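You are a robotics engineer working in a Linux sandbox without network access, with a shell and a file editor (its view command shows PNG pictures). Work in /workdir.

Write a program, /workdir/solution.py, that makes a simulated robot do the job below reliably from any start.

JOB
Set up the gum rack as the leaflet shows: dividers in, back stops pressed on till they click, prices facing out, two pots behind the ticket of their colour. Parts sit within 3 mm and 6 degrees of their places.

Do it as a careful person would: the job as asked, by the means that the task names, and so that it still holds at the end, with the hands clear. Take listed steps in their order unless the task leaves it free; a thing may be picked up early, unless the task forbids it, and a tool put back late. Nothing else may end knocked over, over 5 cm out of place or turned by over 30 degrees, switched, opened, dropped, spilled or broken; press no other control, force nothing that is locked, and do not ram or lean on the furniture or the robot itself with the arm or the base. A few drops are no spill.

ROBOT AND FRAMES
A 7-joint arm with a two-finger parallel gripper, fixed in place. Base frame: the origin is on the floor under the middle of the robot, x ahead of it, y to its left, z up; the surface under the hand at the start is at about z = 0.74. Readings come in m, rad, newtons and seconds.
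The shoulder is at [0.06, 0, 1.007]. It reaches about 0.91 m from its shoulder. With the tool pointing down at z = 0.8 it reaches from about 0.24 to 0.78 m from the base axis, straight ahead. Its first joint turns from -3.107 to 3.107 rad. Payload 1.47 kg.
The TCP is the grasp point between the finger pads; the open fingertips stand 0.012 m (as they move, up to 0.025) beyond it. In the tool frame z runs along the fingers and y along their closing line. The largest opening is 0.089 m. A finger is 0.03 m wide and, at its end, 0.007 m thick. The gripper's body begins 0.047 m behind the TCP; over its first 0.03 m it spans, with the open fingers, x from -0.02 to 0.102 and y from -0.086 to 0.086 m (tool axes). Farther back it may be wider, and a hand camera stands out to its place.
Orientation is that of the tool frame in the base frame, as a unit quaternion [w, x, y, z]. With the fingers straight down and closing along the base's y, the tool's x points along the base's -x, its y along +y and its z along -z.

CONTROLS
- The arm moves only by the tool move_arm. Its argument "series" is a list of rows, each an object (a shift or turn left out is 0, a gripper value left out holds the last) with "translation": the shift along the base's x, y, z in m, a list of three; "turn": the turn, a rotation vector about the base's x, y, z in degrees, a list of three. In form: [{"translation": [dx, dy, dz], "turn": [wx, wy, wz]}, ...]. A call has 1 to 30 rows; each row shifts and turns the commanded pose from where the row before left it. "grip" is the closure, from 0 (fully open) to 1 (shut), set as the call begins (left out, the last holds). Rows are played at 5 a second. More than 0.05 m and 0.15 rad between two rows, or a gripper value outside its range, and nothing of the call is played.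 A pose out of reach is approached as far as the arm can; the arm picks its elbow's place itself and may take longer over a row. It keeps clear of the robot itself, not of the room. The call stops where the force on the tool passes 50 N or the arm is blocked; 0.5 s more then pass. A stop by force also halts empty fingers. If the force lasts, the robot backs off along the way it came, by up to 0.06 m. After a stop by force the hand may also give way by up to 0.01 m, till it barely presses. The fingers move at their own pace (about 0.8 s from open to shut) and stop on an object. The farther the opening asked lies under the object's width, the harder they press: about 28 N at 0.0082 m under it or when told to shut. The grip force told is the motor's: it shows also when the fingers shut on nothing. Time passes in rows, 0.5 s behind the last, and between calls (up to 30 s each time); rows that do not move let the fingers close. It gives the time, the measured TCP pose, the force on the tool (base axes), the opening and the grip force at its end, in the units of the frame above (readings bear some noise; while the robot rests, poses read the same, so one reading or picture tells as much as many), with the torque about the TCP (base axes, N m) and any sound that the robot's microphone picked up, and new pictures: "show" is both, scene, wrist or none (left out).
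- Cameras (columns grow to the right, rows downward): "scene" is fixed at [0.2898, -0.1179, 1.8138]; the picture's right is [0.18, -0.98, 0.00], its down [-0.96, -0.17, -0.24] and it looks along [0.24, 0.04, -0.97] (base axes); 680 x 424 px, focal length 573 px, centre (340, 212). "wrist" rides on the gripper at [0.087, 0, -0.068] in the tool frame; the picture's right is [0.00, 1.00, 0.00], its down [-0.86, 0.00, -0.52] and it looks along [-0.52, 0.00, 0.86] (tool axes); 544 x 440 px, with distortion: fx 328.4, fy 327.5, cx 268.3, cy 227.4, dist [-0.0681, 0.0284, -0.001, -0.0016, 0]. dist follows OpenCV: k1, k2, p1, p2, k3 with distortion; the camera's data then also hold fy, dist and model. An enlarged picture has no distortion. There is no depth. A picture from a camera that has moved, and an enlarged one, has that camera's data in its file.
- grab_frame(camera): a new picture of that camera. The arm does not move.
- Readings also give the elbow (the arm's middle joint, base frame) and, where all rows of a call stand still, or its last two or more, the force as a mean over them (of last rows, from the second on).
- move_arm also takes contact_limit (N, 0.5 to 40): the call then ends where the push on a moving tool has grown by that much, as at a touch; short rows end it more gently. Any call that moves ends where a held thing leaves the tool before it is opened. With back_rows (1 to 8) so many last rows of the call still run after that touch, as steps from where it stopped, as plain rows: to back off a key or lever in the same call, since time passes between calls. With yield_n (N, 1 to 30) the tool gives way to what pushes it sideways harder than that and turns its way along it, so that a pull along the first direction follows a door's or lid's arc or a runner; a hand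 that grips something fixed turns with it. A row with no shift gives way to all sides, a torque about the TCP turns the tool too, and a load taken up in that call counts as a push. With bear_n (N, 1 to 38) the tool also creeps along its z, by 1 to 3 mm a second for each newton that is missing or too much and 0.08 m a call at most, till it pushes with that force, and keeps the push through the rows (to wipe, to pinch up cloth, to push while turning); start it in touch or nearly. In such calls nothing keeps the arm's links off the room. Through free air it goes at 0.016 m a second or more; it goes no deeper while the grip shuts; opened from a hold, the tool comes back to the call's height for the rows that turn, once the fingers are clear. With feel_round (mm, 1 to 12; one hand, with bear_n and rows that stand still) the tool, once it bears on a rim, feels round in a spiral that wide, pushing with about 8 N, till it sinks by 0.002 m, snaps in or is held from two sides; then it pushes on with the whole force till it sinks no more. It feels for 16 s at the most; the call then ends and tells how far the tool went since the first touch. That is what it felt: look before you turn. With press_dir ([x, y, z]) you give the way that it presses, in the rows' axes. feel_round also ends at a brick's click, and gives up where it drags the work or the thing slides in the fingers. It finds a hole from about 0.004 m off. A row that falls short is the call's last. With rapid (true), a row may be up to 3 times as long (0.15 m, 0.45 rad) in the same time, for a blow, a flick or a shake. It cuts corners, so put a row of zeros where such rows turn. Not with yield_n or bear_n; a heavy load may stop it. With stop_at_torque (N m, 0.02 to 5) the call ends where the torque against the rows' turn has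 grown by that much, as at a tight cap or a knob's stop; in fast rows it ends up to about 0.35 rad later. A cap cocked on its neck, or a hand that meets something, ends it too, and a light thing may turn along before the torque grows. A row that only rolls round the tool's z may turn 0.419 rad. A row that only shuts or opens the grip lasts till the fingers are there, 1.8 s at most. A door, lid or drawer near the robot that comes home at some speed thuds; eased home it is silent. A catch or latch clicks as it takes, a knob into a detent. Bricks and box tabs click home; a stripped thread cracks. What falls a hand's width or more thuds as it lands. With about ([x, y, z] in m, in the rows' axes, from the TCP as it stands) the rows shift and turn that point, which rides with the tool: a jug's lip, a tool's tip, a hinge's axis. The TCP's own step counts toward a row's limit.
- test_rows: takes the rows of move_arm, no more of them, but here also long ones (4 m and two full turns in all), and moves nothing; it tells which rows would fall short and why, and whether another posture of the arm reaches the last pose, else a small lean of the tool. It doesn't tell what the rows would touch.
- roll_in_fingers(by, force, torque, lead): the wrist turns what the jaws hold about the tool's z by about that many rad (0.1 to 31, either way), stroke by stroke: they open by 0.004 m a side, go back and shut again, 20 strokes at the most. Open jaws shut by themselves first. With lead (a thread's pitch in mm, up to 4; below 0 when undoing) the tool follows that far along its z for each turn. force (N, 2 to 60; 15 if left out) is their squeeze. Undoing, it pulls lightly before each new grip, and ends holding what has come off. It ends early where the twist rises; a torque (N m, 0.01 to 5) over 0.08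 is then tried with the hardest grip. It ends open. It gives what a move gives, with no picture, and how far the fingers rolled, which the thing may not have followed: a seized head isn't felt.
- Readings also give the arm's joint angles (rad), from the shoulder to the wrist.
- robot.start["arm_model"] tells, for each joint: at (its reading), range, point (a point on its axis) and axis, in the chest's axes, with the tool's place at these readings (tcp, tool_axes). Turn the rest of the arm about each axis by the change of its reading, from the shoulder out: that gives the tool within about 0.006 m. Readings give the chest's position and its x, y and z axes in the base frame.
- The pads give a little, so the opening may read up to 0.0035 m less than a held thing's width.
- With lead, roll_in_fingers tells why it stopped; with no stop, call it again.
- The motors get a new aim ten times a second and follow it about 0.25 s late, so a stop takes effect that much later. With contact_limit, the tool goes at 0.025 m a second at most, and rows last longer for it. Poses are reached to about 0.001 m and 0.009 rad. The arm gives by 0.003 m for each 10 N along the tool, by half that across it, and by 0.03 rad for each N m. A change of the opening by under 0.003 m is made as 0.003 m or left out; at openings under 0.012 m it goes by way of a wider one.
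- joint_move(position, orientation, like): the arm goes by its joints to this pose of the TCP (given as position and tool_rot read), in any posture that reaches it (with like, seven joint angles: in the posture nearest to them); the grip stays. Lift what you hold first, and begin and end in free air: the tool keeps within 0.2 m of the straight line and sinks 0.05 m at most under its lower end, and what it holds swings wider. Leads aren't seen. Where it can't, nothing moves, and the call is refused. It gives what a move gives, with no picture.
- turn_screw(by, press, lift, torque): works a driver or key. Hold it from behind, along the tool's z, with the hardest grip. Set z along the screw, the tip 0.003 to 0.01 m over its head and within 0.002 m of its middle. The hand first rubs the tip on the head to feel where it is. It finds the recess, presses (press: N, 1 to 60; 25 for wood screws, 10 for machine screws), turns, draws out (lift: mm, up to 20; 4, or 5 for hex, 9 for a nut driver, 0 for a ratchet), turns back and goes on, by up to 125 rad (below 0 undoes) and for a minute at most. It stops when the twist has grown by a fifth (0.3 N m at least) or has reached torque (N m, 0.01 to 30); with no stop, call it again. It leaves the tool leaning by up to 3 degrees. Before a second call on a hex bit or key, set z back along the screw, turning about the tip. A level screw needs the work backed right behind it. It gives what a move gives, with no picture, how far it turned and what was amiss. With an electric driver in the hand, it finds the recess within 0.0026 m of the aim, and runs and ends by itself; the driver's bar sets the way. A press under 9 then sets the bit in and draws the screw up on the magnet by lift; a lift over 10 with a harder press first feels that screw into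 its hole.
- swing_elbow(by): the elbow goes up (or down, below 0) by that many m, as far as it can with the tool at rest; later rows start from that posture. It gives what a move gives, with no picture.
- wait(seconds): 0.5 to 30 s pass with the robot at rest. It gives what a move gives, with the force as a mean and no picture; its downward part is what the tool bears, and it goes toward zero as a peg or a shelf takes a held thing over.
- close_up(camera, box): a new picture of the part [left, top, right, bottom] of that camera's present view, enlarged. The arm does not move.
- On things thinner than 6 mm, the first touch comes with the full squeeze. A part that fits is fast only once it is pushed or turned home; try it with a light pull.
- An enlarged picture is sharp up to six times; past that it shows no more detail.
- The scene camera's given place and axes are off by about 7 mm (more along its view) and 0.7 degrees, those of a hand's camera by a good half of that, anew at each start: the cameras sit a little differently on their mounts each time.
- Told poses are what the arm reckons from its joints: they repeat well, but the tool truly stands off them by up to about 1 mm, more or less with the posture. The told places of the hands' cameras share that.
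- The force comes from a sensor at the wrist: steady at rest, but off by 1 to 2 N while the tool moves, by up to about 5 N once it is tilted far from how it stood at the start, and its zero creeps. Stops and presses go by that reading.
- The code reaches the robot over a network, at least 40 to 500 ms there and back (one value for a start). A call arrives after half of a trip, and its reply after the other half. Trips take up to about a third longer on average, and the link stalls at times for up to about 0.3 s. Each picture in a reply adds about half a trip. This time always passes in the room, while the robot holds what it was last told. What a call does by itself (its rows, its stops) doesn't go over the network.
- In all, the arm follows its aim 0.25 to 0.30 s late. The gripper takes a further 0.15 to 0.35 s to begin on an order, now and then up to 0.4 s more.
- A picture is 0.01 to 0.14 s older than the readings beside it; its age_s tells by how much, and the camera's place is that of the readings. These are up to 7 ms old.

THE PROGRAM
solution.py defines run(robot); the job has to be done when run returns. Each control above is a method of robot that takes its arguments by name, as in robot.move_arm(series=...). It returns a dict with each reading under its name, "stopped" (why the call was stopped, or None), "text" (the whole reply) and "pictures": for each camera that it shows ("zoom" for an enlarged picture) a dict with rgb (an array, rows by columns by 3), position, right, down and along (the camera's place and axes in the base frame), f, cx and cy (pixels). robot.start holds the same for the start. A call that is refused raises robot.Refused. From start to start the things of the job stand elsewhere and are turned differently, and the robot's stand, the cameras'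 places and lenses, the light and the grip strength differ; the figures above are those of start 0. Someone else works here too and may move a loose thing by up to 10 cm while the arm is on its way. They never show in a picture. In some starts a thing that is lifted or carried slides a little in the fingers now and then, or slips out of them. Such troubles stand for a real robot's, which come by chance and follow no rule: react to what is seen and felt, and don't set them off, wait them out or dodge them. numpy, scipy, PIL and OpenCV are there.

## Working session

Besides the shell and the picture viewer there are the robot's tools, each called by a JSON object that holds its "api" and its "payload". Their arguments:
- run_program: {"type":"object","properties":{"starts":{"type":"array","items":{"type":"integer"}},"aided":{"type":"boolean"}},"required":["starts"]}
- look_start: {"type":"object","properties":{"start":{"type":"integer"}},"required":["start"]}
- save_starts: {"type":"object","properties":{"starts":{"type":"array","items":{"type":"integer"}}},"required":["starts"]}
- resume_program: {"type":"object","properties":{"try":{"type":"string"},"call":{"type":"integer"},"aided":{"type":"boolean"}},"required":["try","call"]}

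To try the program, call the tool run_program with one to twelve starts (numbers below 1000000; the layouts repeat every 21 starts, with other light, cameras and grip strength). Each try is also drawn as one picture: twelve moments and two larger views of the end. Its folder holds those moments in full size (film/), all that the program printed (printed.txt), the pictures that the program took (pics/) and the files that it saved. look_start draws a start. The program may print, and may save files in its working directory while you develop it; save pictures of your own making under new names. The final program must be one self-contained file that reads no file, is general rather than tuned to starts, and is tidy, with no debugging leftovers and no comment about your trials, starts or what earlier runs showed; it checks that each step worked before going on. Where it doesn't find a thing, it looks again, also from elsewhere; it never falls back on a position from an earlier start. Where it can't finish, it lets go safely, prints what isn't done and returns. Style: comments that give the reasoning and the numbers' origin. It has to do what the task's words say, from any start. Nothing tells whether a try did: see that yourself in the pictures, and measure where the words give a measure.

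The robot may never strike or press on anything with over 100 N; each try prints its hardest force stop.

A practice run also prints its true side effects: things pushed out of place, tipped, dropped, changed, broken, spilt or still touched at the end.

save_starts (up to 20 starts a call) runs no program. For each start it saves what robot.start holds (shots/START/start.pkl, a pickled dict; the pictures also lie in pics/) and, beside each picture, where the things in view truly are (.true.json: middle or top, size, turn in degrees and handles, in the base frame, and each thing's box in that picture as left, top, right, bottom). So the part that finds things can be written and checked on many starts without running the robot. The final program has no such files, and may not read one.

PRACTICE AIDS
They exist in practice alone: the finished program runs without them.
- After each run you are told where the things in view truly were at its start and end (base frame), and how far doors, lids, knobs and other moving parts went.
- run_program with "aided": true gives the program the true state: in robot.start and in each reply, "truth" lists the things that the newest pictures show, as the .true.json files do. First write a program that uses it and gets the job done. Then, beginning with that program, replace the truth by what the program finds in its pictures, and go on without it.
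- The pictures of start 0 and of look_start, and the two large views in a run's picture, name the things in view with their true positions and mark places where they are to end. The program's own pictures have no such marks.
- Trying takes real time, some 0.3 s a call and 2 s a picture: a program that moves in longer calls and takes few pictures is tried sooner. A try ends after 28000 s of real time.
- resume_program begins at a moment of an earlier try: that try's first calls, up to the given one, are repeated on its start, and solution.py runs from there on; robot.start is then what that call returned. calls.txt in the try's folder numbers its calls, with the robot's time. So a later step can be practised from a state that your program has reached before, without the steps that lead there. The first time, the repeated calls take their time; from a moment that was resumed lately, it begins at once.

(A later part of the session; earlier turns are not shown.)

```bash
cd /workdir && sed -n 260,760p solution.py
```

```text
TICKET_SLOTS = [flat(0, y * MM, 10 * MM) for y in (-48, 0, 48)]

# The leaflet: an A3 card that leans back by 30 degrees, origin in the middle of its foot.
# All under and behind it counts as solid.
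LEAFLET_LEAN = 30 * DEG
LEAFLET = [solid([(x, y, z) for x in (-210, 210)
                  for y, z in ((0, 0), (150, 260), (300, 260), (300, 0))], WHITE)]


def finger_reach(opening):
    """How far the tips stand beyond the TCP: the linkage swings them along an arc."""
    return 24.2 * MM - 2.6 * (opening - 18 * MM) ** 2


def finger_shape(opening):
    """Fingers, their thicker roots and the knuckles, in the tool frame, a little too large."""
    gap, tip = opening / 2 / MM, finger_reach(opening) / MM
    return [block((-depth, depth), (side * inner, side * outer), (tip - back, tip - front), DARK)
            for side in (-1, 1)
            for depth, inner, outer, front, back in ((16, gap, gap + 6.5, 0, 45),
                                                     (14, gap, gap + 12, 16, 45),
                                                     (21, gap - 3, gap + 22, 35, 75))]


# The tip and the outer edge of each shut finger, on the side that faces the camera.
SHUT_FINGERS = [drawn([(15, side * y, z) for y, z in path], (1, 0, 0))
                for side in (-1, 1) for path in (((1.5, 23.4), (5.6, 23.4)), ((6, 22.4), (6, 9)))]
# The gripper's body, its camera and the arm's last link, as the robot's description bounds them.
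HAND_BODY = [block((-25, 25), (-86, 86), (-77, -47), DARK),
             block((0, 105), (-35, 35), (-125, -47), DARK),
             solid([(50 * np.cos(a), 50 * np.sin(a), z)
                    for a in np.arange(0, 360, 30) * DEG for z in (-77, -300)], DARK)]


# ---------------------------------------------------------------- pictures

# Pictures are scaled until the blue table top has this colour, which undoes light and cast.
TABLE_COLOUR = np.array([100.0, 130.0, 160.0])
# Label: ranges of hue (degrees), saturation and value after that scaling. Later ones win.
COLOURS = {TABLE: ((195, 225), (0.24, 0.53), (0.2, 2)),
           WHITE: ((0, 360), (0, 0.2), (0.45, 2)),
           DARK: ((0, 360), (0, 0.26), (0, 0.43)),
           WOOD: ((24, 50), (0.18, 0.56), (0.15, 2)),
           ORANGE: ((5, 29), (0.48, 1), (0.15, 2)),
           MINT: ((90, 176), (0.33, 1), (0.12, 2)),
           PEACH: ((312, 359), (0.27, 1), (0.2, 2)),
           BLUEBERRY: ((208, 240), (0.53, 1), (0.2, 2))}


def table_gain(rgb):
    """The factors that give the table its set colour; None if too little of it shows."""
    hue, saturation, _ = cv2.split(cv2.cvtColor(rgb.astype(np.float32), cv2.COLOR_RGB2HSV))
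    table = (hue > 185) & (hue < 235) & (saturation > 0.22) & (saturation < 0.55)
    if table.mean() < 0.08:
        return None
    pixels = rgb[table]
    lit = pixels[pixels[:, 2] >= np.percentile(pixels[:, 2], 30)]
    return TABLE_COLOUR / np.median(lit, axis=0)


class View:
    """A picture of the hand camera, with the tool's pose and opening when it was taken."""

    def __init__(self, picture, tool, opening, mount, gain, load=()):
        self.tool, self.opening, self.camera = tool, opening, tool @ mount
        self.focal = np.array([picture["f"], picture.get("fy") or picture["f"]])
        self.middle = np.array([picture["cx"], picture["cy"]])
        self.lens = picture.get("dist")
        rgb = picture["rgb"].astype(np.float32)
        self.size = np.array(rgb.shape[1::-1])
        # The root evens out the noise, so that edges on the black deck count as well.
        self.tones = cv2.GaussianBlur(np.sqrt(rgb * gain.astype(np.float32) + 4), (0, 0), 0.7)
        hsv = cv2.cvtColor(np.maximum(self.tones ** 2 - 4, 0) / 255, cv2.COLOR_RGB2HSV)
        self.labels = np.zeros(rgb.shape[:2], np.uint8)
        for label, ranges in COLOURS.items():
            low, high = np.array(ranges, float).T
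            self.labels[cv2.inRange(hsv, low, high) > 0] = label
        # What is in the way in front of the camera, in the tool frame, and where that shows.
        self.in_hand = finger_shape(opening) + list(load)
        self.blanked = self.blank(self.labels, moved(self.in_hand, tool))

    @property
    def eye(self):
        return self.camera[:3, 3]

    def pixels(self, points):
        """Where points given in the camera's frame show."""
        ray = np.clip(points[..., :2] / np.maximum(points[..., 2:], 1e-3), -1.5, 1.5)
        if self.lens is not None:
            k1, k2, p1, p2, k3 = self.lens
            x, y = ray[..., 0], ray[..., 1]
            r = x * x + y * y
            scale = 1 + r * (k1 + r * (k2 + r * k3))
            ray = np.stack([x * scale + 2 * p1 * x * y + p2 * (r + 2 * x * x),
                            y * scale + p1 * (r + 2 * y * y) + 2 * p2 * x * y], axis=-1)
        return ray * self.focal + self.middle

    def blank(self, labels, shape):
        """A copy of the labels with UNSEEN wherever a shape in the base frame shows."""
        labels, to_camera = labels.copy(), inv(self.camera)
        for piece in bodies(shape):
            points = apply(to_camera, np.vstack([piece.corners, piece.points]))
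            points = points[points[:, 2] > 0.01]
            if len(points):
                hull = cv2.convexHull(self.pixels(points).round().astype(np.int32))
                cv2.fillConvexPoly(labels, hull, UNSEEN)
                cv2.polylines(labels, [hull], True, UNSEEN, 7)
        return labels

    def labels_at(self, points, ignoring=()):
        """The colour labels at points in the base frame; UNSEEN behind the hand, and where
        the pieces to be ignored show."""
        labels = self.blank(self.blanked, ignoring)
        spots = self.pixels(apply(inv(self.camera), points)).round().astype(int)
        inside = ((spots >= 0) & (spots < self.size)).all(axis=-1)
        spots = np.clip(spots, 0, self.size - 1)
        return np.where(inside, labels[spots[..., 1], spots[..., 0]], UNSEEN).astype(np.uint8)


def sample(image, spots, method):
    spots = spots.astype(np.float32)
    return cv2.remap(image, spots[..., 0], spots[..., 1], method, borderMode=cv2.BORDER_REPLICATE)


# ---------------------------------------------------------------- measuring by edges

# Seen at under 27 degrees (this sine), the deck's black sides mirror the table, and so vanish.
GLANCING = 0.45


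class Sight:
    """A shape in a view. place(x) is its pose in the camera's frame for the unknowns x;
    covers are pieces in the shape's own frame that may hide some of it."""

    def __init__(self, view, shape, place, covers=()):
        self.view, self.shape, self.place, self.covers = view, shape, place, list(covers)

    def outline(self, eye):
        """Visible outline points, the edges' ways, the ways out and the colours within."""
        found = []
        for piece in self.shape:
            sight = unit(eye - piece.points)
            least = GLANCING if piece.colour == DARK else 0
            left, right = ((normals * sight).sum(axis=1) > least
                           for normals in (piece.left, piece.right))
            edge = left != right
            out = unit(np.cross(piece.ways, sight))
            out[((piece.left + piece.right) * out).sum(axis=1) < 0] *= -1
            points = piece.points + piece.radius * out
            points, ways, out = points[edge], piece.ways[edge], out[edge]
            # A drawn line lies on a face, so it is tested from just in front of that.
            probes = points + unit(eye - points) * (MM if piece.planes is None else 0)
            seen = np.ones(len(points), bool)
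            for others, margin in ((self.shape, 0.2 * MM), (self.covers, 1.2 * MM)):
                for other in others:
                    if other is not piece:
                        seen[seen] = ~other.hides(probes[seen], eye, margin)
            found.append((points[seen], ways[seen], out[seen], np.full(seen.sum(), piece.colour)))
        return [np.concatenate(column) for column in zip(*found)]

    def match(self, x, slack):
        """Looks across the outline, up to `slack` to each side, for the picture's edges."""
        view, place = self.view, self.place(x)
        points, ways, out, colours = self.outline(inv(place)[:3, 3])
        spots = view.pixels(apply(place, points))
        keep = ((spots > 5) & (spots < view.size - 6)).all(axis=1)
        points, ways, out, colours, spots = (a[keep] for a in (points, ways, out, colours, spots))
        self.points, self.edges, self.across = points, spots, np.zeros_like(spots)
        self.clear, self.scale, self.reach = np.zeros(len(points), bool), 1.0, 2.0
        if not len(points):
            return
        along, outwards = (unit(view.pixels(apply(place, points + 1e-4 * way)) - spots)
                           for way in (ways, out))
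        across = along[:, ::-1] * (1, -1)
        across[(outwards * across).sum(axis=1) < 0] *= -1
        self.scale = view.focal[0] / np.median(apply(place, points)[:, 2])      # pixels a metre
        self.reach = np.clip(slack * self.scale, 2, 40)
        steps = np.arange(-np.ceil(self.reach) - 3, np.ceil(self.reach) + 3.1, 0.5)
        lines = spots[:, None] + steps[:, None] * across[:, None]
        tones = np.mean([sample(view.tones, lines + k * along[:, None], cv2.INTER_CUBIC)
                         for k in range(-2, 3)], axis=0)
        slope = norm(tones[:, 6:-4] - tones[:, 4:-6], axis=2)
        # An edge with the piece's colour inside and another outside is the likelier one.
        own = sample(view.labels, lines, cv2.INTER_NEAREST) == colours[:, None]
        likely = np.where(colours[:, None] == OTHER, 1, 0.25 + 0.75 * (own[:, :-10] & ~own[:, 10:]))
        steps = steps[5:-5]
        peaks = (slope[:, 1:-1] >= slope[:, :-2]) & (slope[:, 1:-1] > slope[:, 2:])
        worth = peaks * (slope * likely * np.exp(-0.5 * (steps / self.reach) ** 2))[:, 1:-1]
        best, rows = worth.argmax(axis=1) + 1, np.arange(len(points))
        before, top, after = (slope[rows, best + k] for k in (-1, 0, 1))
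        offset = steps[best] + 0.25 * (before - after) / np.minimum(before - 2 * top + after, -1e-9)
        self.clear = (top > 0.25) & (worth.max(axis=1) > 0)       # 0.25: above the grain
        self.edges = spots + np.where(self.clear, offset, 0)[:, None] * across
        self.across = across

    def misses(self, x):
        spots = self.view.pixels(apply(self.place(x), self.points))
        return ((spots - self.edges) * self.across).sum(axis=1)

    def agreement(self, x):
        """The share of the outline that lies on an edge; 0 if next to none is in view."""
        near = np.abs(self.misses(x)) < max(1.0, 0.3 * MM * self.scale)
        return (near & self.clear).mean() if len(near) >= 20 else 0.0


def fit(sights, spread, slack, swell=0.0):
    """The unknowns (expected to be 0, give or take `spread`) that lay the outlines on the
    edges. The search narrows from `slack` down to 0.3 mm. An outline may show wider or
    narrower all round by about `swell`, which would otherwise be taken for depth."""
    spread = np.array(spread, float)
    x, free = np.zeros(len(spread)), np.eye(len(spread))
    for reach in np.geomspace(slack, 0.3 * MM, 6):
        for sight in sights:
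            sight.match(x, reach)
        for _ in range(3):
            normal, pull = free.copy(), -x / spread
            for sight in sights:
                miss = sight.misses(x)
                rates = np.array([sight.misses(x + 1e-5 * step) - miss for step in free]).T
                rates *= spread / 1e-5
                # Neighbouring points err together, so each counts as if 1.2 pixels unsure.
                weight = sight.clear / (1 + (miss / max(0.5, sight.reach / 4)) ** 2) / 1.2 ** 2
                share = weight / (weight.sum() + 1 / ((swell * sight.scale) ** 2 + 1e-12))
                weighted = (rates - share @ rates).T * weight
                normal += weighted @ rates
                pull -= weighted @ miss
            x = x + np.linalg.solve(normal, pull) * spread
    return x


def measure(views, shape, guess, spread, slack, covers=(), about=None, swell=0.0):
    """Refines a shape's pose and returns it with its agreement. `spread` tells how far it
    may shift and turn in the frame `about`, by default its own. All is in the base frame."""
    about = guess if about is None else about
    lowest = heights(shape, guess)[0]       # what it merely stands on cannot hide it
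    covers = [piece for piece in bodies(covers) if piece.corners[:, 2].max() > lowest + 3 * MM]
    shape, sights = moved(shape, inv(about) @ guess), []
    for view in views:
        start = inv(view.camera) @ about
        sights.append(Sight(view, shape, lambda x, start=start: start @ twist(x),
                            moved(moved(view.in_hand, view.tool) + covers, inv(about))))
    x = fit(sights, spread, slack, swell)
    counts = np.array([len(sight.points) for sight in sights]) + 1e-9
    agreement = np.average([sight.agreement(x) for sight in sights], weights=counts)
    return about @ twist(x) @ inv(about) @ guess, agreement


# ---------------------------------------------------------------- finding by colours

class Plan:
    """A view's colour labels thrown on to the table plane, as if seen straight down."""

    def __init__(self, view, level, middle=None, half=0.5, cell=2 * MM, ignoring=()):
        self.eye, self.level, self.cell = view.eye, level, cell
        self.corner = (view.eye[:2] if middle is None else np.asarray(middle)) - half
        ticks = np.arange(0, 2 * half, cell)
        xs, ys = np.meshgrid(self.corner[0] + ticks, self.corner[1] + ticks)
        self.labels = view.labels_at(np.dstack([xs, ys, np.full_like(xs, level)]), ignoring)

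    def cells(self, points):
        """Where points above the table show in the plan."""
        stretch = (self.eye[2] - self.level) / np.maximum(self.eye[2] - points[..., 2:], 0.02)
        return (self.eye[:2] + (points[..., :2] - self.eye[:2]) * stretch - self.corner) / self.cell

    def place(self, cell, height):
        """The x, y of the point at this height over the table that shows in the cell."""
        shrink = 1 - height / (self.eye[2] - self.level)
        return self.eye[:2] + (self.corner + np.asarray(cell) * self.cell - self.eye[:2]) * shrink

    def slide(self, shape, frame, reach):
        """Paints the shape and slides it by up to `reach`: (best score, pose there).
        Each colour scores where it is painted and counts against it just round that."""
        pieces = sorted(bodies(shape), key=lambda piece: (piece.corners @ frame[2, :3]).max())
        outlines = [self.cells(apply(frame, piece.corners)) for piece in pieces]
        low = np.floor(np.vstack(outlines).min(axis=0)).astype(int) - 5
        size = np.ceil(np.vstack(outlines).max(axis=0)).astype(int) + 6 - low
        if size.max() > 600:
            return -1.0, frame
        painted = np.full(size[::-1], UNSEEN, np.uint8)
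        for piece, outline in zip(pieces, outlines):
            hull = cv2.convexHull(((outline - low) * 16).round().astype(np.int32))
            cv2.fillConvexPoly(painted, hull, piece.colour, shift=4)
        reach = int(np.ceil(reach / self.cell))
        window = cv2.warpAffine(self.labels, np.c_[np.eye(2), reach - low], tuple(size + 2 * reach),
                                flags=cv2.INTER_NEAREST, borderValue=UNSEEN)
        score = total = 0.0
        for colour in set(np.unique(painted)) - {OTHER, UNSEEN}:
            own = (painted == colour).astype(np.float32)
            ring = cv2.dilate(own, np.ones((7, 7), np.uint8)) * (1 - own) * (painted != OTHER)
            share = np.sqrt(own.sum())          # so that small marks like the studs count too
            seen = ((window == colour) + 0.4 * (window == UNSEEN)).astype(np.float32)
            kernel = (own / own.sum() - 0.7 * ring / max(ring.sum(), 1)).astype(np.float32)
            score = score + share * cv2.matchTemplate(seen, kernel, cv2.TM_CCORR)
            total += share
        _, best, _, spot = cv2.minMaxLoc(score / total)
        height = apply(frame, np.vstack([p.corners for p in pieces]).mean(axis=0))[2] - self.level
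        shift = self.place(np.array(spot) - reach, height) - self.place((0, 0), height)
        return best, flat(*shift) @ frame

    def refine(self, shape, frame, turns, reach):
        """(score, pose) near `frame`, for each of the few best turns about the upright.
        Squarish things look much alike from several sides, so the edges decide later."""
        def spun(start, angle):
            return flat(*start[:3, 3], angle) @ pose(axes=start[:3, :3])

        tried = [self.slide(shape, spun(frame, angle), reach) for angle in turns]
        scores = np.array([score for score, _ in tried])
        peaks = (scores >= np.roll(scores, 1)) & (scores >= np.roll(scores, -1))
        peaks &= scores > 0.6 * scores.max()
        found = []
        for score, frame in sorted(itertools.compress(tried, peaks), key=lambda item: -item[0])[:4]:
            for step in (4 * DEG, 1.5 * DEG) if score > 0.2 and len(turns) > 1 else ():
                score, frame = max((self.slide(shape, spun(frame, k * step), 8 * MM)
                                    for k in range(-2, 3)), key=lambda item: item[0])
            found.append((score, frame))
        return found

    def find(self, shape, colour, size, height, turns):
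        """(score, pose) wherever a shape may be. It is about `size` across, and its main
        `colour` is centred `height` over the table."""
        width = int(size / self.cell) | 1
        density = cv2.GaussianBlur((self.labels == colour).astype(np.float32), (0, 0), width / 4)
        found = []
        for _ in range(14):
            _, peak, _, spot = cv2.minMaxLoc(density)
            if peak < 0.22:
                break
            cv2.circle(density, spot, int(0.8 * width), 0, -1)
            guess = flat(*self.place(spot, height), self.level)
            found += self.refine(shape, guess, turns, 0.45 * size)
        return [item for item in found if item[0] > 0.35]

    def patches(self, colour, bridge):
        """The x, y of each patch of a colour on the table, after bridging gaps such as print.
        The least area is that of a ticket seen edge on."""
        kernel = np.ones((int(bridge / self.cell) | 1,) * 2, np.uint8)
        mask = cv2.morphologyEx((self.labels == colour).astype(np.uint8), cv2.MORPH_CLOSE, kernel)
        table = cv2.morphologyEx((self.labels == TABLE).astype(np.uint8), cv2.MORPH_OPEN,
                                 np.ones((5, 5)))
        if not table.any():
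            return []
        self.labels[mask > 0] = colour
        top = cv2.convexHull(cv2.findNonZero(table))
        _, _, stats, middles = cv2.connectedComponentsWithStats(mask)
        return [self.corner + middle * self.cell
                for area, middle in zip(stats[1:, cv2.CC_STAT_AREA], middles[1:])
                if area * self.cell ** 2 > 150 * MM ** 2
                and cv2.pointPolygonTest(top, tuple(middle), False) > 0]


def crossing(plans, points):
    """Where the lines from the plans' eyes through the points come nearest to each other,
    and by how much they miss. A slight pull towards the points copes with parallel lines."""
    across = [np.eye(3) * 1.001 - np.outer(*[unit(point - plan.eye)] * 2)
              for plan, point in zip(plans, points)]
    place = np.linalg.solve(sum(across), sum(a @ point for a, point in zip(across, points)))
    return place, np.mean([norm(a @ (place - point)) for a, point in zip(across, points)])


# Ways to lie, 20 to 30 degrees apart; they include lying on each side of a box.
ATTITUDES = [tipped(z=yaw) @ tipped(y=pitch) @ tipped(x=roll)
             for yaw in range(0, 360, 20) for pitch in range(-90, 91, 30)
             for roll in range(0, 360 if abs(pitch) < 90 else 1, 30)]


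def attitudes(plans, shape, centre):
    """Yields (score, pose), likeliest first, for a shape that lies anyhow near `centre`."""
    middle, corners = middle_of(shape), corners_of(shape)

    def tried(turn, centre, reach):
        slid = [plan.slide(shape, pose(centre) @ turn @ pose(-middle), reach) for plan in plans]
        centre, miss = crossing(plans, [apply(frame, middle) for _, frame in slid])
        sunk = plans[0].level - centre[2] - apply(turn, corners - middle)[:, 2].min()
        return np.mean([score for score, _ in slid]) - 15 * miss - 10 * max(0, sunk), turn, centre

    # Turns that give the same set of corners look the same, and are tried once.
    turns = {np.sort((apply(turn, corners - middle) @ (1, 2.7, 7.3) / MM).round()).tobytes(): turn
             for turn in ATTITUDES}
    # A part that is perched higher looks larger, so the first round serves to find its height.
    for _ in range(2):
        ranked = sorted((tried(turn, centre, 24 * MM) for turn in turns.values()),
                        key=lambda item: -item[0])[:50]
        centre = np.mean([place for _, _, place in ranked], axis=0)
    for best in ranked:
        for angle in (8, 8, 4, 2):
            for step in np.vstack([np.eye(3), -np.eye(3)]) * angle:
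                best = max(best, tried(tipped(*step) @ best[1], best[2], 8 * MM),
                           key=lambda item: item[0])
        yield best[0], pose(best[2]) @ best[1] @ pose(-middle)


def distinct(scored, spacing):
    """Of (score, pose) pairs closer together than `spacing`, only the best."""
    kept = []
    for item in sorted(scored, key=lambda item: -item[0]):
        if all(apart(item[1], other[1]) > spacing for other in kept):
            kept.append(item)
    return kept


def find_leaflet(views, level):
    """The leaflet's pose (y away from the robot) and the length of foot that was seen.
    Its foot is the longest straight border between a large white patch and the table."""
    border = []
    for view in views:
        plan = Plan(view, level)
        white = (plan.labels == WHITE).astype(np.uint8)
        for cleaning in (cv2.MORPH_CLOSE, cv2.MORPH_OPEN):
            white = cv2.morphologyEx(white, cleaning, np.ones((5, 5)))
        _, patches, stats, _ = cv2.connectedComponentsWithStats(white)
        large = (white > 0) & (stats[patches, cv2.CC_STAT_AREA] * plan.cell ** 2 > 0.008)
        inner = cv2.erode(large.astype(np.uint8), np.ones((3, 3))) > 0
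        by_table = cv2.dilate((plan.labels == TABLE).astype(np.uint8), np.ones((7, 7))) > 0
        rows, columns = np.nonzero(large & ~inner & by_table)
        border.append(plan.corner + np.c_[columns, rows] * plan.cell)
    border = np.vstack(border)
    border = border[norm(border, axis=1) < 1.2]
    best = np.zeros((0, 2))
    for first, second in np.random.default_rng(0).choice(border, (400, 2)) if len(border) else []:
        normal = unit((second - first)[::-1] * (1, -1))
        if norm(second - first) > 0.08 and abs(normal @ unit(first + second)) > 0.6:
            on_line = border[np.abs((border - first) @ normal) < 5 * MM]
            best = max(best, on_line, key=len)
    if len(best) < 50:
        return None, 0.0
    middle = best.mean(axis=0)
    way = np.linalg.svd(best - middle, full_matrices=False)[2][0]
    way *= np.sign(way[0] * middle[1] - way[1] * middle[0])
    low, high = np.percentile((best - middle) @ way, (0.5, 99.5))
    return flat(*(middle + way * (low + high) / 2), level, np.arctan2(way[1], way[0])), high - low


def read_lanes(view, leaflet):
    """The flavours from left to right in the leaflet's last panel, the rack from above."""
    across, up = np.meshgrid(np.arange(0.1, 0.22, MM), np.arange(0.01, 0.11, MM))
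    labels = view.labels_at(apply(leaflet, np.stack(
        [across, up * np.sin(LEAFLET_LEAN), up * np.cos(LEAFLET_LEAN)], axis=-1)))
    # Each flavour has two drawn caps of about 140 square mm; lanes are drawn 27 mm apart.
    if any((labels == colour).sum() < 120 for colour in FLAVOURS):
        return None
    places = {colour: np.median(across[labels == colour]) for colour in FLAVOURS}
    order = sorted(places, key=places.get)
    gaps = np.diff([places[colour] for colour in order])
    return order if (np.abs(gaps - 27 * MM) < 7 * MM).all() else None


# ---------------------------------------------------------------- the arm

# The arm's aim moves on a grid: millimetres, and 0.009 rad about each base axis.
GRID = np.array([MM, MM, MM, 0.009, 0.009, 0.009])
ROW_SHIFT, ROW_TURN = 0.04, 0.14            # a little under the limits of a row
STILL = np.zeros(6)
FULL_OPENING = 0.089
TOUCH = 5                                   # N; clear of the 2 N that moving adds to the reading
HEADROOM = 0.105                            # the filled rack is 92 mm high
HAND_POINTS = edge_points(finger_shape(0.04) + HAND_BODY, 15 * MM)
HAND_CORNERS = corners_of(finger_shape(0.02) + HAND_BODY)


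class Slipped(Trouble):
    """The held part has left the fingers."""


def heading_of(tool):
    return np.arctan2(tool[1, 1], tool[0, 1]) + np.pi / 2


def lean_of(tool):
    return np.pi - tilt_of(tool)


def step_between(start, end):
    """The shift and the turn, in base axes, that take one pose to another."""
    return np.r_[end[:3, 3] - start[:3, 3],
                 Rotation.from_matrix(end[:3, :3] @ start[:3, :3].T).as_rotvec()]


def stepped(start, step):
    return pose(start[:3, 3]) @ twist(step) @ pose(axes=start[:3, :3])


def shortfall(have, want):
    """A cost that grows from 0 to 1 as a margin shrinks from what is wanted to nothing."""
    return max(0.0, 1 - have / want) ** 2


def easiest(options, strain):
    """Of (cost, option) pairs the least sum of cost and strain, and the option that has it."""
    best, chosen = np.inf, None
    for cost, option in sorted(options, key=lambda pair: pair[0]):
        if cost >= best:
            break
        total = cost + strain(option)
        if total < best:
            best, chosen = total, option
    return best, chosen


class Arm:
    """Moves, pictures, and what the arm can reach without touching the leaflet."""
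```

```bash
cd /workdir && sed -n 760,1260p solution.py
```

```text
    def __init__(self, robot):
        self.robot, self.model = robot, robot.start["arm_model"]
        self.sounds = ""
        self.note(robot.start)
        picture = robot.start["pictures"]["wrist"]
        axes = Rotation.from_matrix(np.transpose([picture[k] for k in ("right", "down", "along")]))
        self.mount = inv(self.tool) @ pose(picture["position"], axes.as_matrix())
        self.gain = np.ones(3)
        self.chest = np.array(robot.start["chest position"])
        shoulder, elbow, wrist = (np.array(self.model["point"][i]) for i in (1, 3, 5))
        self.shoulder = self.chest + shoulder
        self.span = norm(elbow - shoulder) + norm(wrist - elbow)
        self.wrist = np.array(self.model["tool_axes"]) @ (wrist - self.model["tcp"])
        self.level = 0.74               # the table; calibration refines it
        self.headroom = HEADROOM
        self.leaflet = None
        self.load = []                  # the pieces of the held part, in the tool frame
        self.load_width = 0.0

    def note(self, reply):
        self.tool = pose(reply["position"],
                         Rotation.from_quat(np.roll(reply["tool_rot"], -1)).as_matrix())
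        self.joints, self.opening = np.array(reply["joint angles"]), reply["gripper_width"]
        self.force, self.stopped = np.array(reply["contact_force"]), reply.get("stopped")
        self.sounds += str(reply.get("heard", ""))

    def look(self, zoom=1.0, at=None):
        """A picture of the hand camera, enlarged round the point `at`."""
        if zoom == 1:
            reply = self.robot.grab_frame(camera="wrist")
        else:
            wide = self.robot.start["pictures"]["wrist"]
            size = np.array(wide["rgb"].shape[1::-1])
            point = apply(inv(self.tool @ self.mount), at)
            spot = point[:2] / point[2] * wide["f"] + (wide["cx"], wide["cy"])
            corner = np.clip(spot - size / zoom / 2, 0, size - size / zoom)
            box = np.r_[corner, corner + size / zoom]
            reply = self.robot.close_up(camera="wrist", box=box.tolist())
        picture = reply["pictures"]["wrist" if zoom == 1 else "zoom"]
        gain = table_gain(picture["rgb"])
        self.gain = self.gain if gain is None else gain
        return View(picture, self.tool, self.opening, self.mount, self.gain, self.load)

    # ---- reach

    def azimuth(self, place):
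        return np.arctan2(place[1] - self.shoulder[1], place[0] - self.shoulder[0])

    def spare_reach(self, tool):
        """The wrist lies behind the TCP, and beside the tool's axis towards the shoulder."""
        x, y, z = apply(inv(tool), self.shoulder)
        return self.span - np.hypot(np.hypot(x, y) - norm(self.wrist[:2]), z - self.wrist[2])

    def outlook(self, azimuth):
        """From here the camera looks straight down on a strip from 0.26 to 0.88 m out."""
        return flat(*self.shoulder[:2], self.level, azimuth) @ hand((0.5, 0, 0.36), 0, 34 * DEG)

    def drawn_in(self, tool, by):
        angle = self.azimuth(tool[:3, 3])
        return flat(-by * np.cos(angle), -by * np.sin(angle)) @ tool

    def within_reach(self, tool, spare=9 * MM):
        for _ in range(3):
            tool = self.drawn_in(tool, max(0.0, spare - self.spare_reach(tool)))
        return tool

    def links(self, joints):
        """The tool's pose at these joint angles, a point on each joint, and its axis."""
        model, chain, points, axes = self.model, pose(self.chest), [], []
        for point, axis, change in zip(np.array(model["point"]), unit(np.array(model["axis"])),
                                       joints - model["at"]):
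            points.append(apply(chain, point))
            axes.append(chain[:3, :3] @ axis)
            chain = chain @ twist([*point, *(axis * change)]) @ pose(-point)
        tool = chain @ pose(model["tcp"], np.transpose(model["tool_axes"]))
        return tool, np.array(points), np.array(axes)

    def posture(self, tool):
        """The joint angles for this pose with the elbow on top; None if there are none."""
        if self.spare_reach(tool) < 6 * MM:
            return None
        azimuth = self.azimuth(tool[:3, 3])
        joints = np.array([azimuth, 0.2, 0, 1.6, 0, 1.3, wrap(azimuth - heading_of(tool))])
        for _ in range(30):
            now, points, axes = self.links(joints)
            miss = step_between(now, tool)
            if norm(miss) < 2e-3:
                joints[6] = wrap(joints[6])
                return joints
            rates = np.hstack([np.cross(axes, now[:3, 3] - points), axes]).T
            rates[:, 2] = 0
            change = rates.T @ np.linalg.solve(rates @ rates.T + 1e-5 * np.eye(6), miss)
            joints += change / max(1, np.abs(change).max() / 0.4)
        return None

    def clearance(self, tool, load=None, hand=True):
        """How far hand and load stay from the leaflet."""
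        if self.leaflet is None:
            return 1.0
        corners = [piece.corners for piece in bodies(self.load if load is None else load)]
        points = np.vstack([HAND_POINTS] * hand + corners)
        return gap(LEAFLET, apply(inv(self.leaflet) @ tool, points))

    def strain(self, tool, load=None):
        """0 for an easy pose, about 1 for each margin that is nearly used up, else infinite."""
        room = self.clearance(tool, load)
        joints = self.posture(tool) if room > 3 * MM else None
        if joints is None:
            return np.inf
        limits = np.array(self.model["range"])
        slack = np.minimum(joints - limits[:, 0], limits[:, 1] - joints)
        # The wrist is 50 mm thick, and a straight one (sixth joint at 0) turns unsteadily.
        if slack.min() < 0.1 or joints[5] < 0.15 or \
                self.links(joints)[1][5, 2] < self.level + HEADROOM + 0.05:
            return np.inf
        return (shortfall(room, 0.03) + shortfall(self.spare_reach(tool), 0.035)
                + shortfall(slack[6], 0.8) + shortfall(joints[5], 0.5))

    # ---- moves

    def play(self, steps, **options):
        rows = [{"translation": step[:3].tolist(), "turn": (step[3:] / DEG).tolist()}
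                for step in steps]
        self.note(self.robot.move_arm(series=rows, **options))
        # A back stop held by its sides may settle 3 mm on to its ribs, but no part more.
        if self.load and ("left the tool" in str(self.stopped)
                          or self.opening < max(2 * MM, self.load_width - 5 * MM)):
            raise Slipped("it slipped out of the fingers")

    def follow(self, path, pace=ROW_SHIFT, **options):
        """Goes straight from pose to pose, `pace` a row. False if the robot stopped it."""
        steps = []
        for start, end in zip([self.tool] + path, path):
            step = step_between(start, end)
            count = int(max(norm(step[:3]) / pace, norm(step[3:]) / ROW_TURN) + 0.99) or 1
            steps += [step / count] * count
        steps.append(STILL)
        for first in range(0, len(steps), 30):
            self.play(steps[first:first + 30], **options)
            if self.stopped:
                return False
        return True

    def creep(self, goal, pace=5 * MM):
        """Goes to `goal` slowly enough to stop at a touch. False if it did."""
        return self.follow([goal], pace, contact_limit=TOUCH)

    def rub(self, shift, force, pace=2 * MM):
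        """Slides the tool along the level part of `shift` while it bears down with this force."""
        count = int(norm(shift[:2]) / pace) + 1
        steps = [np.r_[shift[:2] / count, 0, 0, 0, 0]] * count
        for first in range(0, count, 30):
            self.play(steps[first:first + 30], bear_n=force, press_dir=[0, 0, -1])

    def grip(self, opening):
        self.play([STILL], grip=float(np.clip(1 - opening / FULL_OPENING, 0, 1)))

    def aloft(self, tool):
        """The pose, raised until hand and load clear all that stands on the table."""
        corners = np.vstack([HAND_CORNERS] + [piece.corners for piece in bodies(self.load)])
        lowest = apply(tool, corners)[:, 2].min()
        return self.within_reach(raised(tool, max(0.0, self.level + self.headroom - lowest)))

    def travel(self, goal):
        """Up and across to above `goal`, turning the way that keeps the last joint in range."""
        start, end = self.aloft(self.tool), self.aloft(goal)
        joints = self.posture(end)
        if joints is None:
            raise Trouble("it is out of reach")
        # The heading is about the azimuth less the last joint's angle.
        turn = self.azimuth(end[:3, 3]) - self.azimuth(start[:3, 3]) - joints[6] + self.joints[6]
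        turn += wrap(heading_of(end) - heading_of(start) - turn)
        first, last = (untwist(inv(hand(tool[:3, 3], heading_of(tool))) @ tool)
                       for tool in (start, end))
        count = int(max(norm(step_between(start, end)[:3]) / ROW_SHIFT,
                        (abs(turn) + norm(last - first)) / ROW_TURN)) + 1
        shares = np.arange(1, count) / count
        across = [hand(start[:3, 3] * (1 - t) + end[:3, 3] * t, heading_of(start) + turn * t)
                  @ twist(first * (1 - t) + last * t) for t in shares]
        wanted = min(0.025, self.clearance(start), self.clearance(end)) - MM
        for bow in np.arange(0, 0.25, 0.03):        # bow the way towards the robot if need be
            path = [self.aloft(self.drawn_in(tool, bow * np.sin(np.pi * t) ** 0.5))
                    for tool, t in zip(across, shares)] + [end]
            if min(map(self.clearance, path)) >= wanted:
                break
        # A pose given twice is a pause, so that the lagging arm does not cut that corner.
        up = [start] * 2 if norm(step_between(self.tool, start)) > 2 * MM else []
        if not self.follow(up + path):
            raise Trouble(f"the arm was {self.stopped}")
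        if abs(self.joints[2]) > 0.5:       # the elbow has wandered down to one side
            with contextlib.suppress(self.robot.Refused):
                self.note(self.robot.swing_elbow(by=0.3))
        if (np.abs(step_between(self.tool, end)) > 3 * GRID).any():
            self.follow([end])

    def sit_up(self, tool):
        """Goes to a pose high in the air by the joints, with the elbow on top. In straight
        moves the elbow wanders sideways, and in time the arm would end up twisted."""
        joints = self.posture(tool)
        turn = np.roll(Rotation.from_matrix(tool[:3, :3]).as_quat(), 1)
        if joints is not None:
            with contextlib.suppress(self.robot.Refused):
                self.note(self.robot.joint_move(position=tool[:3, 3].tolist(),
                                                orientation=turn.tolist(), like=joints.tolist()))

    def go_and_look(self, tool, zoom=1.0, at=None):
        self.travel(tool)
        if abs(self.joints[2]) > 0.2 and not self.load:
            self.sit_up(self.tool)
        return self.look(zoom, at)

    def view(self, target, distance=0.3, sides=(), zoom=1.0):
        """A picture with the point `target` a little above its middle, if possible taken
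        well from one of the `sides` (level directions from the target)."""
        ray = self.mount[:3, :3] @ unit(np.array([0, -0.15, 1]))
        ahead = flat(*-(self.mount[:3, 3] + distance * ray))
        options = []
        for turn, lean in itertools.product(np.arange(-150, 151, 15) * DEG,
                                            np.arange(0, 61, 10) * DEG):
            tool = hand(target, self.azimuth(target) + turn, lean) @ ahead
            cost = 0.1 * abs(turn + self.joints[6]) + 0.1 * abs(turn) + lean * (0.5 + abs(turn))
            if len(sides):
                cost += 10 * max(0.0, 0.42 - max(-np.dot(sides, tool[:3, :3] @ ray)))
            options.append((cost, tool))
        _, tool = easiest(options, lambda tool: self.strain(self.aloft(tool))
                          + 20 * norm(step_between(tool, self.aloft(tool))))
        if tool is None:
            raise Trouble("it cannot be looked at")
        return self.go_and_look(tool, zoom, target)


# ---------------------------------------------------------------- the parts

HALF_TURN = tipped(z=180)
ALL_ROUND = np.arange(0, 360, 12) * DEG
FIXED = 1e-5                    # the spread of what is known
WIDER = 14                      # mm; the jaws open this much wider than the part
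SLIGHT = 8 * DEG                # a part that leans less than this counts as upright
# A flat part that lies is stood up against a low wall: laid over its edge at the first slope
# (degrees), and its foot pushed in until it has the second. At 85 it would rock back.
ASLANT, STEEP, PUSH_IN = 33, 78, 30 * MM
HOVER = 45 * MM                 # from this far back the hand makes straight for a part


@dataclass(eq=False)
class Sought:
    """A thing that stands on the table (see Plan.find). A stand has slots for a part."""
    name: str
    count: int
    shape: list
    colour: int
    size: float
    height: float
    turns: np.ndarray
    slots: list = ()
    part: list = ()


@dataclass
class Fit:
    """How a part's foot enters its place, in millimetres."""
    depth: float        # from this height over the place it can catch
    marks: list         # points that have to meet the place ...
    play: tuple         # ... within so much along x and y


@dataclass(eq=False)
class Goal:
    """A place for a part."""
    holder: Sought      # the deck or a stand; None for the bare table
    seat: np.ndarray    # an upright frame at the part's foot, in the holder's frame
    rest: np.ndarray    # the part's pose in that frame
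    fit: Fit = None     # if the part is to go in, and not merely to be set down

    def is_wall(self):
        return self.holder is not None and self.fit is None


@dataclass(eq=False)
class Grip:
    """A way to hold a part."""
    tool: np.ndarray    # the tool's pose and ...
    pinch: np.ndarray   # ... the point between the pads, in the part's frame
    width: float
    opening: float      # on the way in and out
    by_tips: bool       # whether only the fingers' very tips get hold
    roll: float = 0.0   # by this much the part is rocked as the pads close
    seats: bool = False     # whether the part can go on the deck like this
    cost: float = 0.0


@dataclass(eq=False)
class Kind:
    """A kind of part."""
    name: str
    shape: list
    colour: int
    source: Sought      # the part itself, or the stand that it comes in
    twins: list         # the turns that leave it as it was
    fit: Fit
    grips: list


def grips(point, axis, width, leans=(1, 0), rolls=(0,), wider=WIDER, cost=0.0, by_tips=False):
    """The grips from all round at a point (mm), closing along an axis of the part. Those
    within `leans` (degrees from straight above) can seat it."""
    across = {"x": tipped(z=90), "y": np.eye(4), "z": tipped(x=90)}[axis]
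    point, reach, found = np.array(point) * MM, finger_reach(width * MM), []
    for heading, lean, roll in itertools.product((0, np.pi), range(-180, 180, 5), rolls):
        turn = across @ hand((0, 0, 0), heading, lean * DEG)
        pad = (0, 0, reach - 10 * MM)
        if by_tips:     # the part lies flat, so the tips just skim the table, nearly level
            pad = (14 * MM * np.sign(round(turn[1, 0] * turn[1, 2], 3)), 0, reach - 0.7 * MM)
            if abs(turn[1, 2]) < np.cos(11 * DEG):
                continue
        # A slant takes up room along some 50 mm of the fingers.
        opening = min((width + wider + 50 * abs(roll) * DEG) * MM, FULL_OPENING)
        found.append(Grip(pose(point) @ turn @ inv(pose(pad)), point, width * MM, opening, by_tips,
                          roll * DEG, leans[0] <= lean <= leans[1], cost + 6 * abs(roll) * DEG))
    return found


def edge_grips(point, axis, width, cost=0.0):
    """Grips by the edges of a flat part that lies, also with the jaws barely wider."""
    return (grips(point, axis, width, wider=10, cost=cost, by_tips=True)
            + grips(point, axis, width, wider=5, cost=cost + 0.5, by_tips=True))


def gripping(part, grip):
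    """The tool's pose for taking a part. One that leans a little is set straight by the pads."""
    tool = part @ grip.tool
    slope = np.arcsin(tool[2, 1])
    if abs(slope) > SLIGHT:
        return tool
    about = hand(apply(part, grip.pinch), heading_of(tool))
    return about @ twist([0, 0, 0, slope + grip.roll, 0, 0]) @ inv(about) @ tool


def backed(tool, by=HOVER):
    return tool @ flat(0, 0, -by)


def resting(shape, turn):
    """The pose in which the turned shape rests on the origin."""
    x, y, _ = apply(turn, middle_of(shape))
    return flat(-x, -y, -heights(shape, turn)[0]) @ turn


def settled(shape, part):
    """The pose, turned about the part's middle until the nearest large face is down."""
    hull = ConvexHull(apply(part, corners_of(shape)))
    sides = hull.points[hull.simplices[:, 1:]] - hull.points[hull.simplices[:, :1]]
    areas = norm(np.cross(sides[:, 0], sides[:, 1]), axis=1) / 2
    normals = hull.equations[areas > 30 * MM ** 2, :3]
    turn = Rotation.align_vectors([(0, 0, -1)], [normals[normals[:, 2].argmin()]])[0].as_matrix()
    middle = apply(part, middle_of(shape))
    return pose(middle, turn) @ pose(-middle) @ part


THE_DECK = Sought("deck", 1, DECK, DARK, 0.2, 0.012, ALL_ROUND)
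DIVIDERS = Sought("divider stand", 1, DIVIDER_STAND, WOOD, 0.15, 0.022, ALL_ROUND[:15],
                  DIVIDER_SLOTS, DIVIDER)
PRICES = Sought("ticket stand", 1, TICKET_STAND, WOOD, 0.09, 0.022, ALL_ROUND[:15],
                TICKET_SLOTS, TICKETS[OTHER])
STOPS = Sought("back stop", 3, BACK_STOP, ORANGE, 0.05, 0.03, ALL_ROUND)

# A flat part can rock by about 6 degrees in its stand, which gains 20 mm of reach. The high
# grips and those that cannot seat a part are for picking it up after a fall.
ROCKING = range(-6, 7, 2)
A_DIVIDER = Kind(
    "divider", DIVIDER, WHITE, DIVIDERS, [np.eye(4), HALF_TURN],
    Fit(RAIL_TOP - SEAT, [(-83, 0, 0), (83, 0, 0)], (0.8, 0.6)),
    grips((0, 0, 32), "y", 4, (-10, 40), ROCKING) + grips((0, 0, 38), "y", 4, (25, 40), ROCKING)
    + grips((0, 0, 40), "y", 4, (-10, 40), cost=0.8)
    + grips((0, 0, 46), "y", 4, (-5, 5), wider=8, cost=3)
    + [grip for x in (0, 35, 62) for grip in edge_grips((x, 0, 21.9), "z", 43.7, x / 100)])
A_STOP = Kind(
    "back stop", BACK_STOP, ORANGE, STOPS, [np.eye(4)],
    Fit(STUD_TOP - SEAT, [(0, -7, 0), (0, 12, 0)], (0.6, 0.55)),
    grips((0, -18, 48), "y", 5, (0, 10)) + grips((0, -18, 48), "x", 44)
    + [grip for pinch in (((0, -18, 53), "y", 5), ((-11, -18, 50), "y", 5), ((11, -18, 50), "y", 5),
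                          ((0, -2, 19), "x", 44), ((0, -10, 12), "x", 44), ((0, 10, 5.5), "z", 11),
                          ((-11, -18, 31), "z", 62), ((11, -18, 31), "z", 62))
       for grip in grips(*pinch, rolls=range(-20, 21, 10))])
TICKET_GRIPS = (grips((0, 0, 36), "y", 4, (-10, 40), ROCKING)
                + grips((0, 0, 41), "y", 4, (25, 40), ROCKING)
                + grips((0, 0, 42), "y", 4, (-10, 20), cost=0.8)
                + [grip for x in (-9, 9) for z in (15, 34) for grip in grips((x, 0, z), "y", 4)]
                + edge_grips((0, 0, 24), "x", 46) + edge_grips((0, 0, 24), "z", 48))
A_TICKET = {colour: Kind(f"{name} ticket", TICKETS[colour], colour, PRICES, [np.eye(4)],
                         Fit(RAIL_TOP - SEAT, [(-23, 0, 0), (23, 0, 0)], (0.7, 0.6)), TICKET_GRIPS)
            for colour, name in FLAVOURS.items()}
POT_GRIPS = (grips((0, 0, 75.5), "y", 34.6, (-10, 40)) + grips((0, 0, 32), "y", 50.5)
             + grips((0, 0, 40.2), "z", 80.4))
A_POT = {colour: Kind(f"{name} pot", POTS[colour], colour,
                      Sought(f"{name} pot", 2, POTS[colour], colour, 0.04, 0.06, [0]),
                      [tipped(z=angle) for angle in range(0, 360, 15)],
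                      Fit(62, [(0, 0, 0), (0, 0, 50)], (1.0, 2.0)), POT_GRIPS)
         for colour, name in FLAVOURS.items()}
ALL_SOUGHT = [THE_DECK, DIVIDERS, PRICES, STOPS] + [kind.source for kind in A_POT.values()]


def is_flat(kind):
    return bool(kind.source.slots)


def is_ticket(kind):
    return kind.source is PRICES


def is_pot(kind):
    return kind in A_POT.values()


def leaning_places(holder, turn):
    """Goals for holding a flat part aslant over a side of the deck or a stand, with 6 mm or
    more of it beyond that edge. The seat's y points into the side."""
    rest = flat(0, -33 * MM, 6 * MM) @ tipped(x=ASLANT - 90) @ turn
    goals = []
    for piece, yaw in itertools.product(bodies(holder.shape), range(0, 360, 90)):
        corners = apply(tipped(z=-yaw), piece.corners)
        low, high = corners.min(axis=0) - piece.radius, corners.max(axis=0) + piece.radius
        goals += [Goal(holder, tipped(z=yaw) @ flat(x, low[1]), rest)
                  for x in np.arange(low[0] + 0.025, high[0] - 0.025, 0.014) if high[2] > 0.02]
    return goals


def steps_for(lanes):
    """(kind, goal) in the leaflet's order; `lanes` are the flavours from the left."""
    def step(kind, x, y, yaw=0):
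        seat = flat(x * MM, y * MM, SEAT * MM, yaw * DEG)
        return kind, Goal(THE_DECK, seat, np.eye(4), kind.fit)

    pairs = list(zip(LANES, lanes))
    # Pots are turned so that the fingers open across the lane, where there is room.
    return ([step(A_DIVIDER, x, 2.5, 90) for x in NOTCHES]
            + [step(A_STOP, x, 53) for x in LANES]
            + [step(A_TICKET[colour], x, -87.5) for x, colour in pairs]
            + [step(A_POT[colour], x, y, 90) for y in (6, -45.8) for x, colour in pairs])


def grid(xs, ys, zs):
    return np.array(list(itertools.product(xs, ys, zs))) * MM


def shows_colour(view, kind, part):
    """Whether the part's colour shows on its top, which is never in the shade."""
    points = apply(part, edge_points(kind.shape, MM))
    top = points[points[:, 2] > points[:, 2].max() - 3 * MM]
    labels = view.labels_at((top + top.mean(axis=0)) / 2)
    return (labels == kind.colour).sum() > 0.6 * (labels != UNSEEN).sum()


def right_way_round(views, kind, ticket, covers):
    """A ticket's outline looks alike in eight ways; its white label tells them apart. Returns
    the pose that suits the views best, or None if they show neither face."""
    middle, face = middle_of(kind.shape), grid(range(-21, 22, 2), [0], range(3, 46, 2))
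    label = ((np.abs(face[:, 0]) < LABEL_HALF * MM)
             & (np.abs(2 * face[:, 2] / MM - LABEL_FOOT - LABEL_TOP) < LABEL_TOP - LABEL_FOOT))
    scored = []
    for flip, angle in itertools.product((np.eye(4), HALF_TURN), (0, 180, 90, 270)):
        twin, right = ticket @ pose(middle) @ tipped(y=angle) @ flip @ pose(-middle), []
        for view in views:
            towards = unit(apply(inv(twin), view.eye) - middle)[1]
            points = apply(twin, face + (0, 2 * MM * np.sign(towards), 0))
            labels = view.labels_at(points)
            # In the shade the blue ticket is as dull as the table, and white as dark as the deck.
            plain = np.isin(labels, [kind.colour] + [TABLE] * (kind.colour == BLUEBERRY))
            seen = (plain | np.isin(labels, (WHITE, DARK, WOOD))) & (abs(towards) > 0.15)
            for piece in covers:
                seen &= ~piece.hides(points + 4 * MM * unit(view.eye - points), view.eye, MM)
            right += list((plain != (label & (towards < 0)))[seen])
        # A plain back tells nothing of up and down, so then the pose stays as it was given.
        if len(right) > 100:
            scored.append((np.mean(right) + 0.05 * (angle == 0), twin))
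    return max(scored, key=lambda item: item[0], default=(0, None))[1]


# ---------------------------------------------------------------- the scene

class Scene:
    """What is known to stand on the table, and the looking that keeps it up to date."""

    def __init__(self, arm):
        self.arm = arm
        self.spots = {sought: [] for sought in ALL_SOUGHT}      # where things were last seen
        # The parts in the deck and in the stands, as (shape, pose in the holder's frame).
        self.inside = {sought: [(sought.part, slot) for slot in sought.slots]
                       for sought in ALL_SOUGHT}

    def frame(self, holder):
        return np.eye(4) if holder is None else self.spots[holder][0]

    def seat(self, goal):
        return self.frame(goal.holder) @ goal.seat

    def pose_of(self, goal):
        return self.seat(goal) @ goal.rest

    def filling(self, holder):
```

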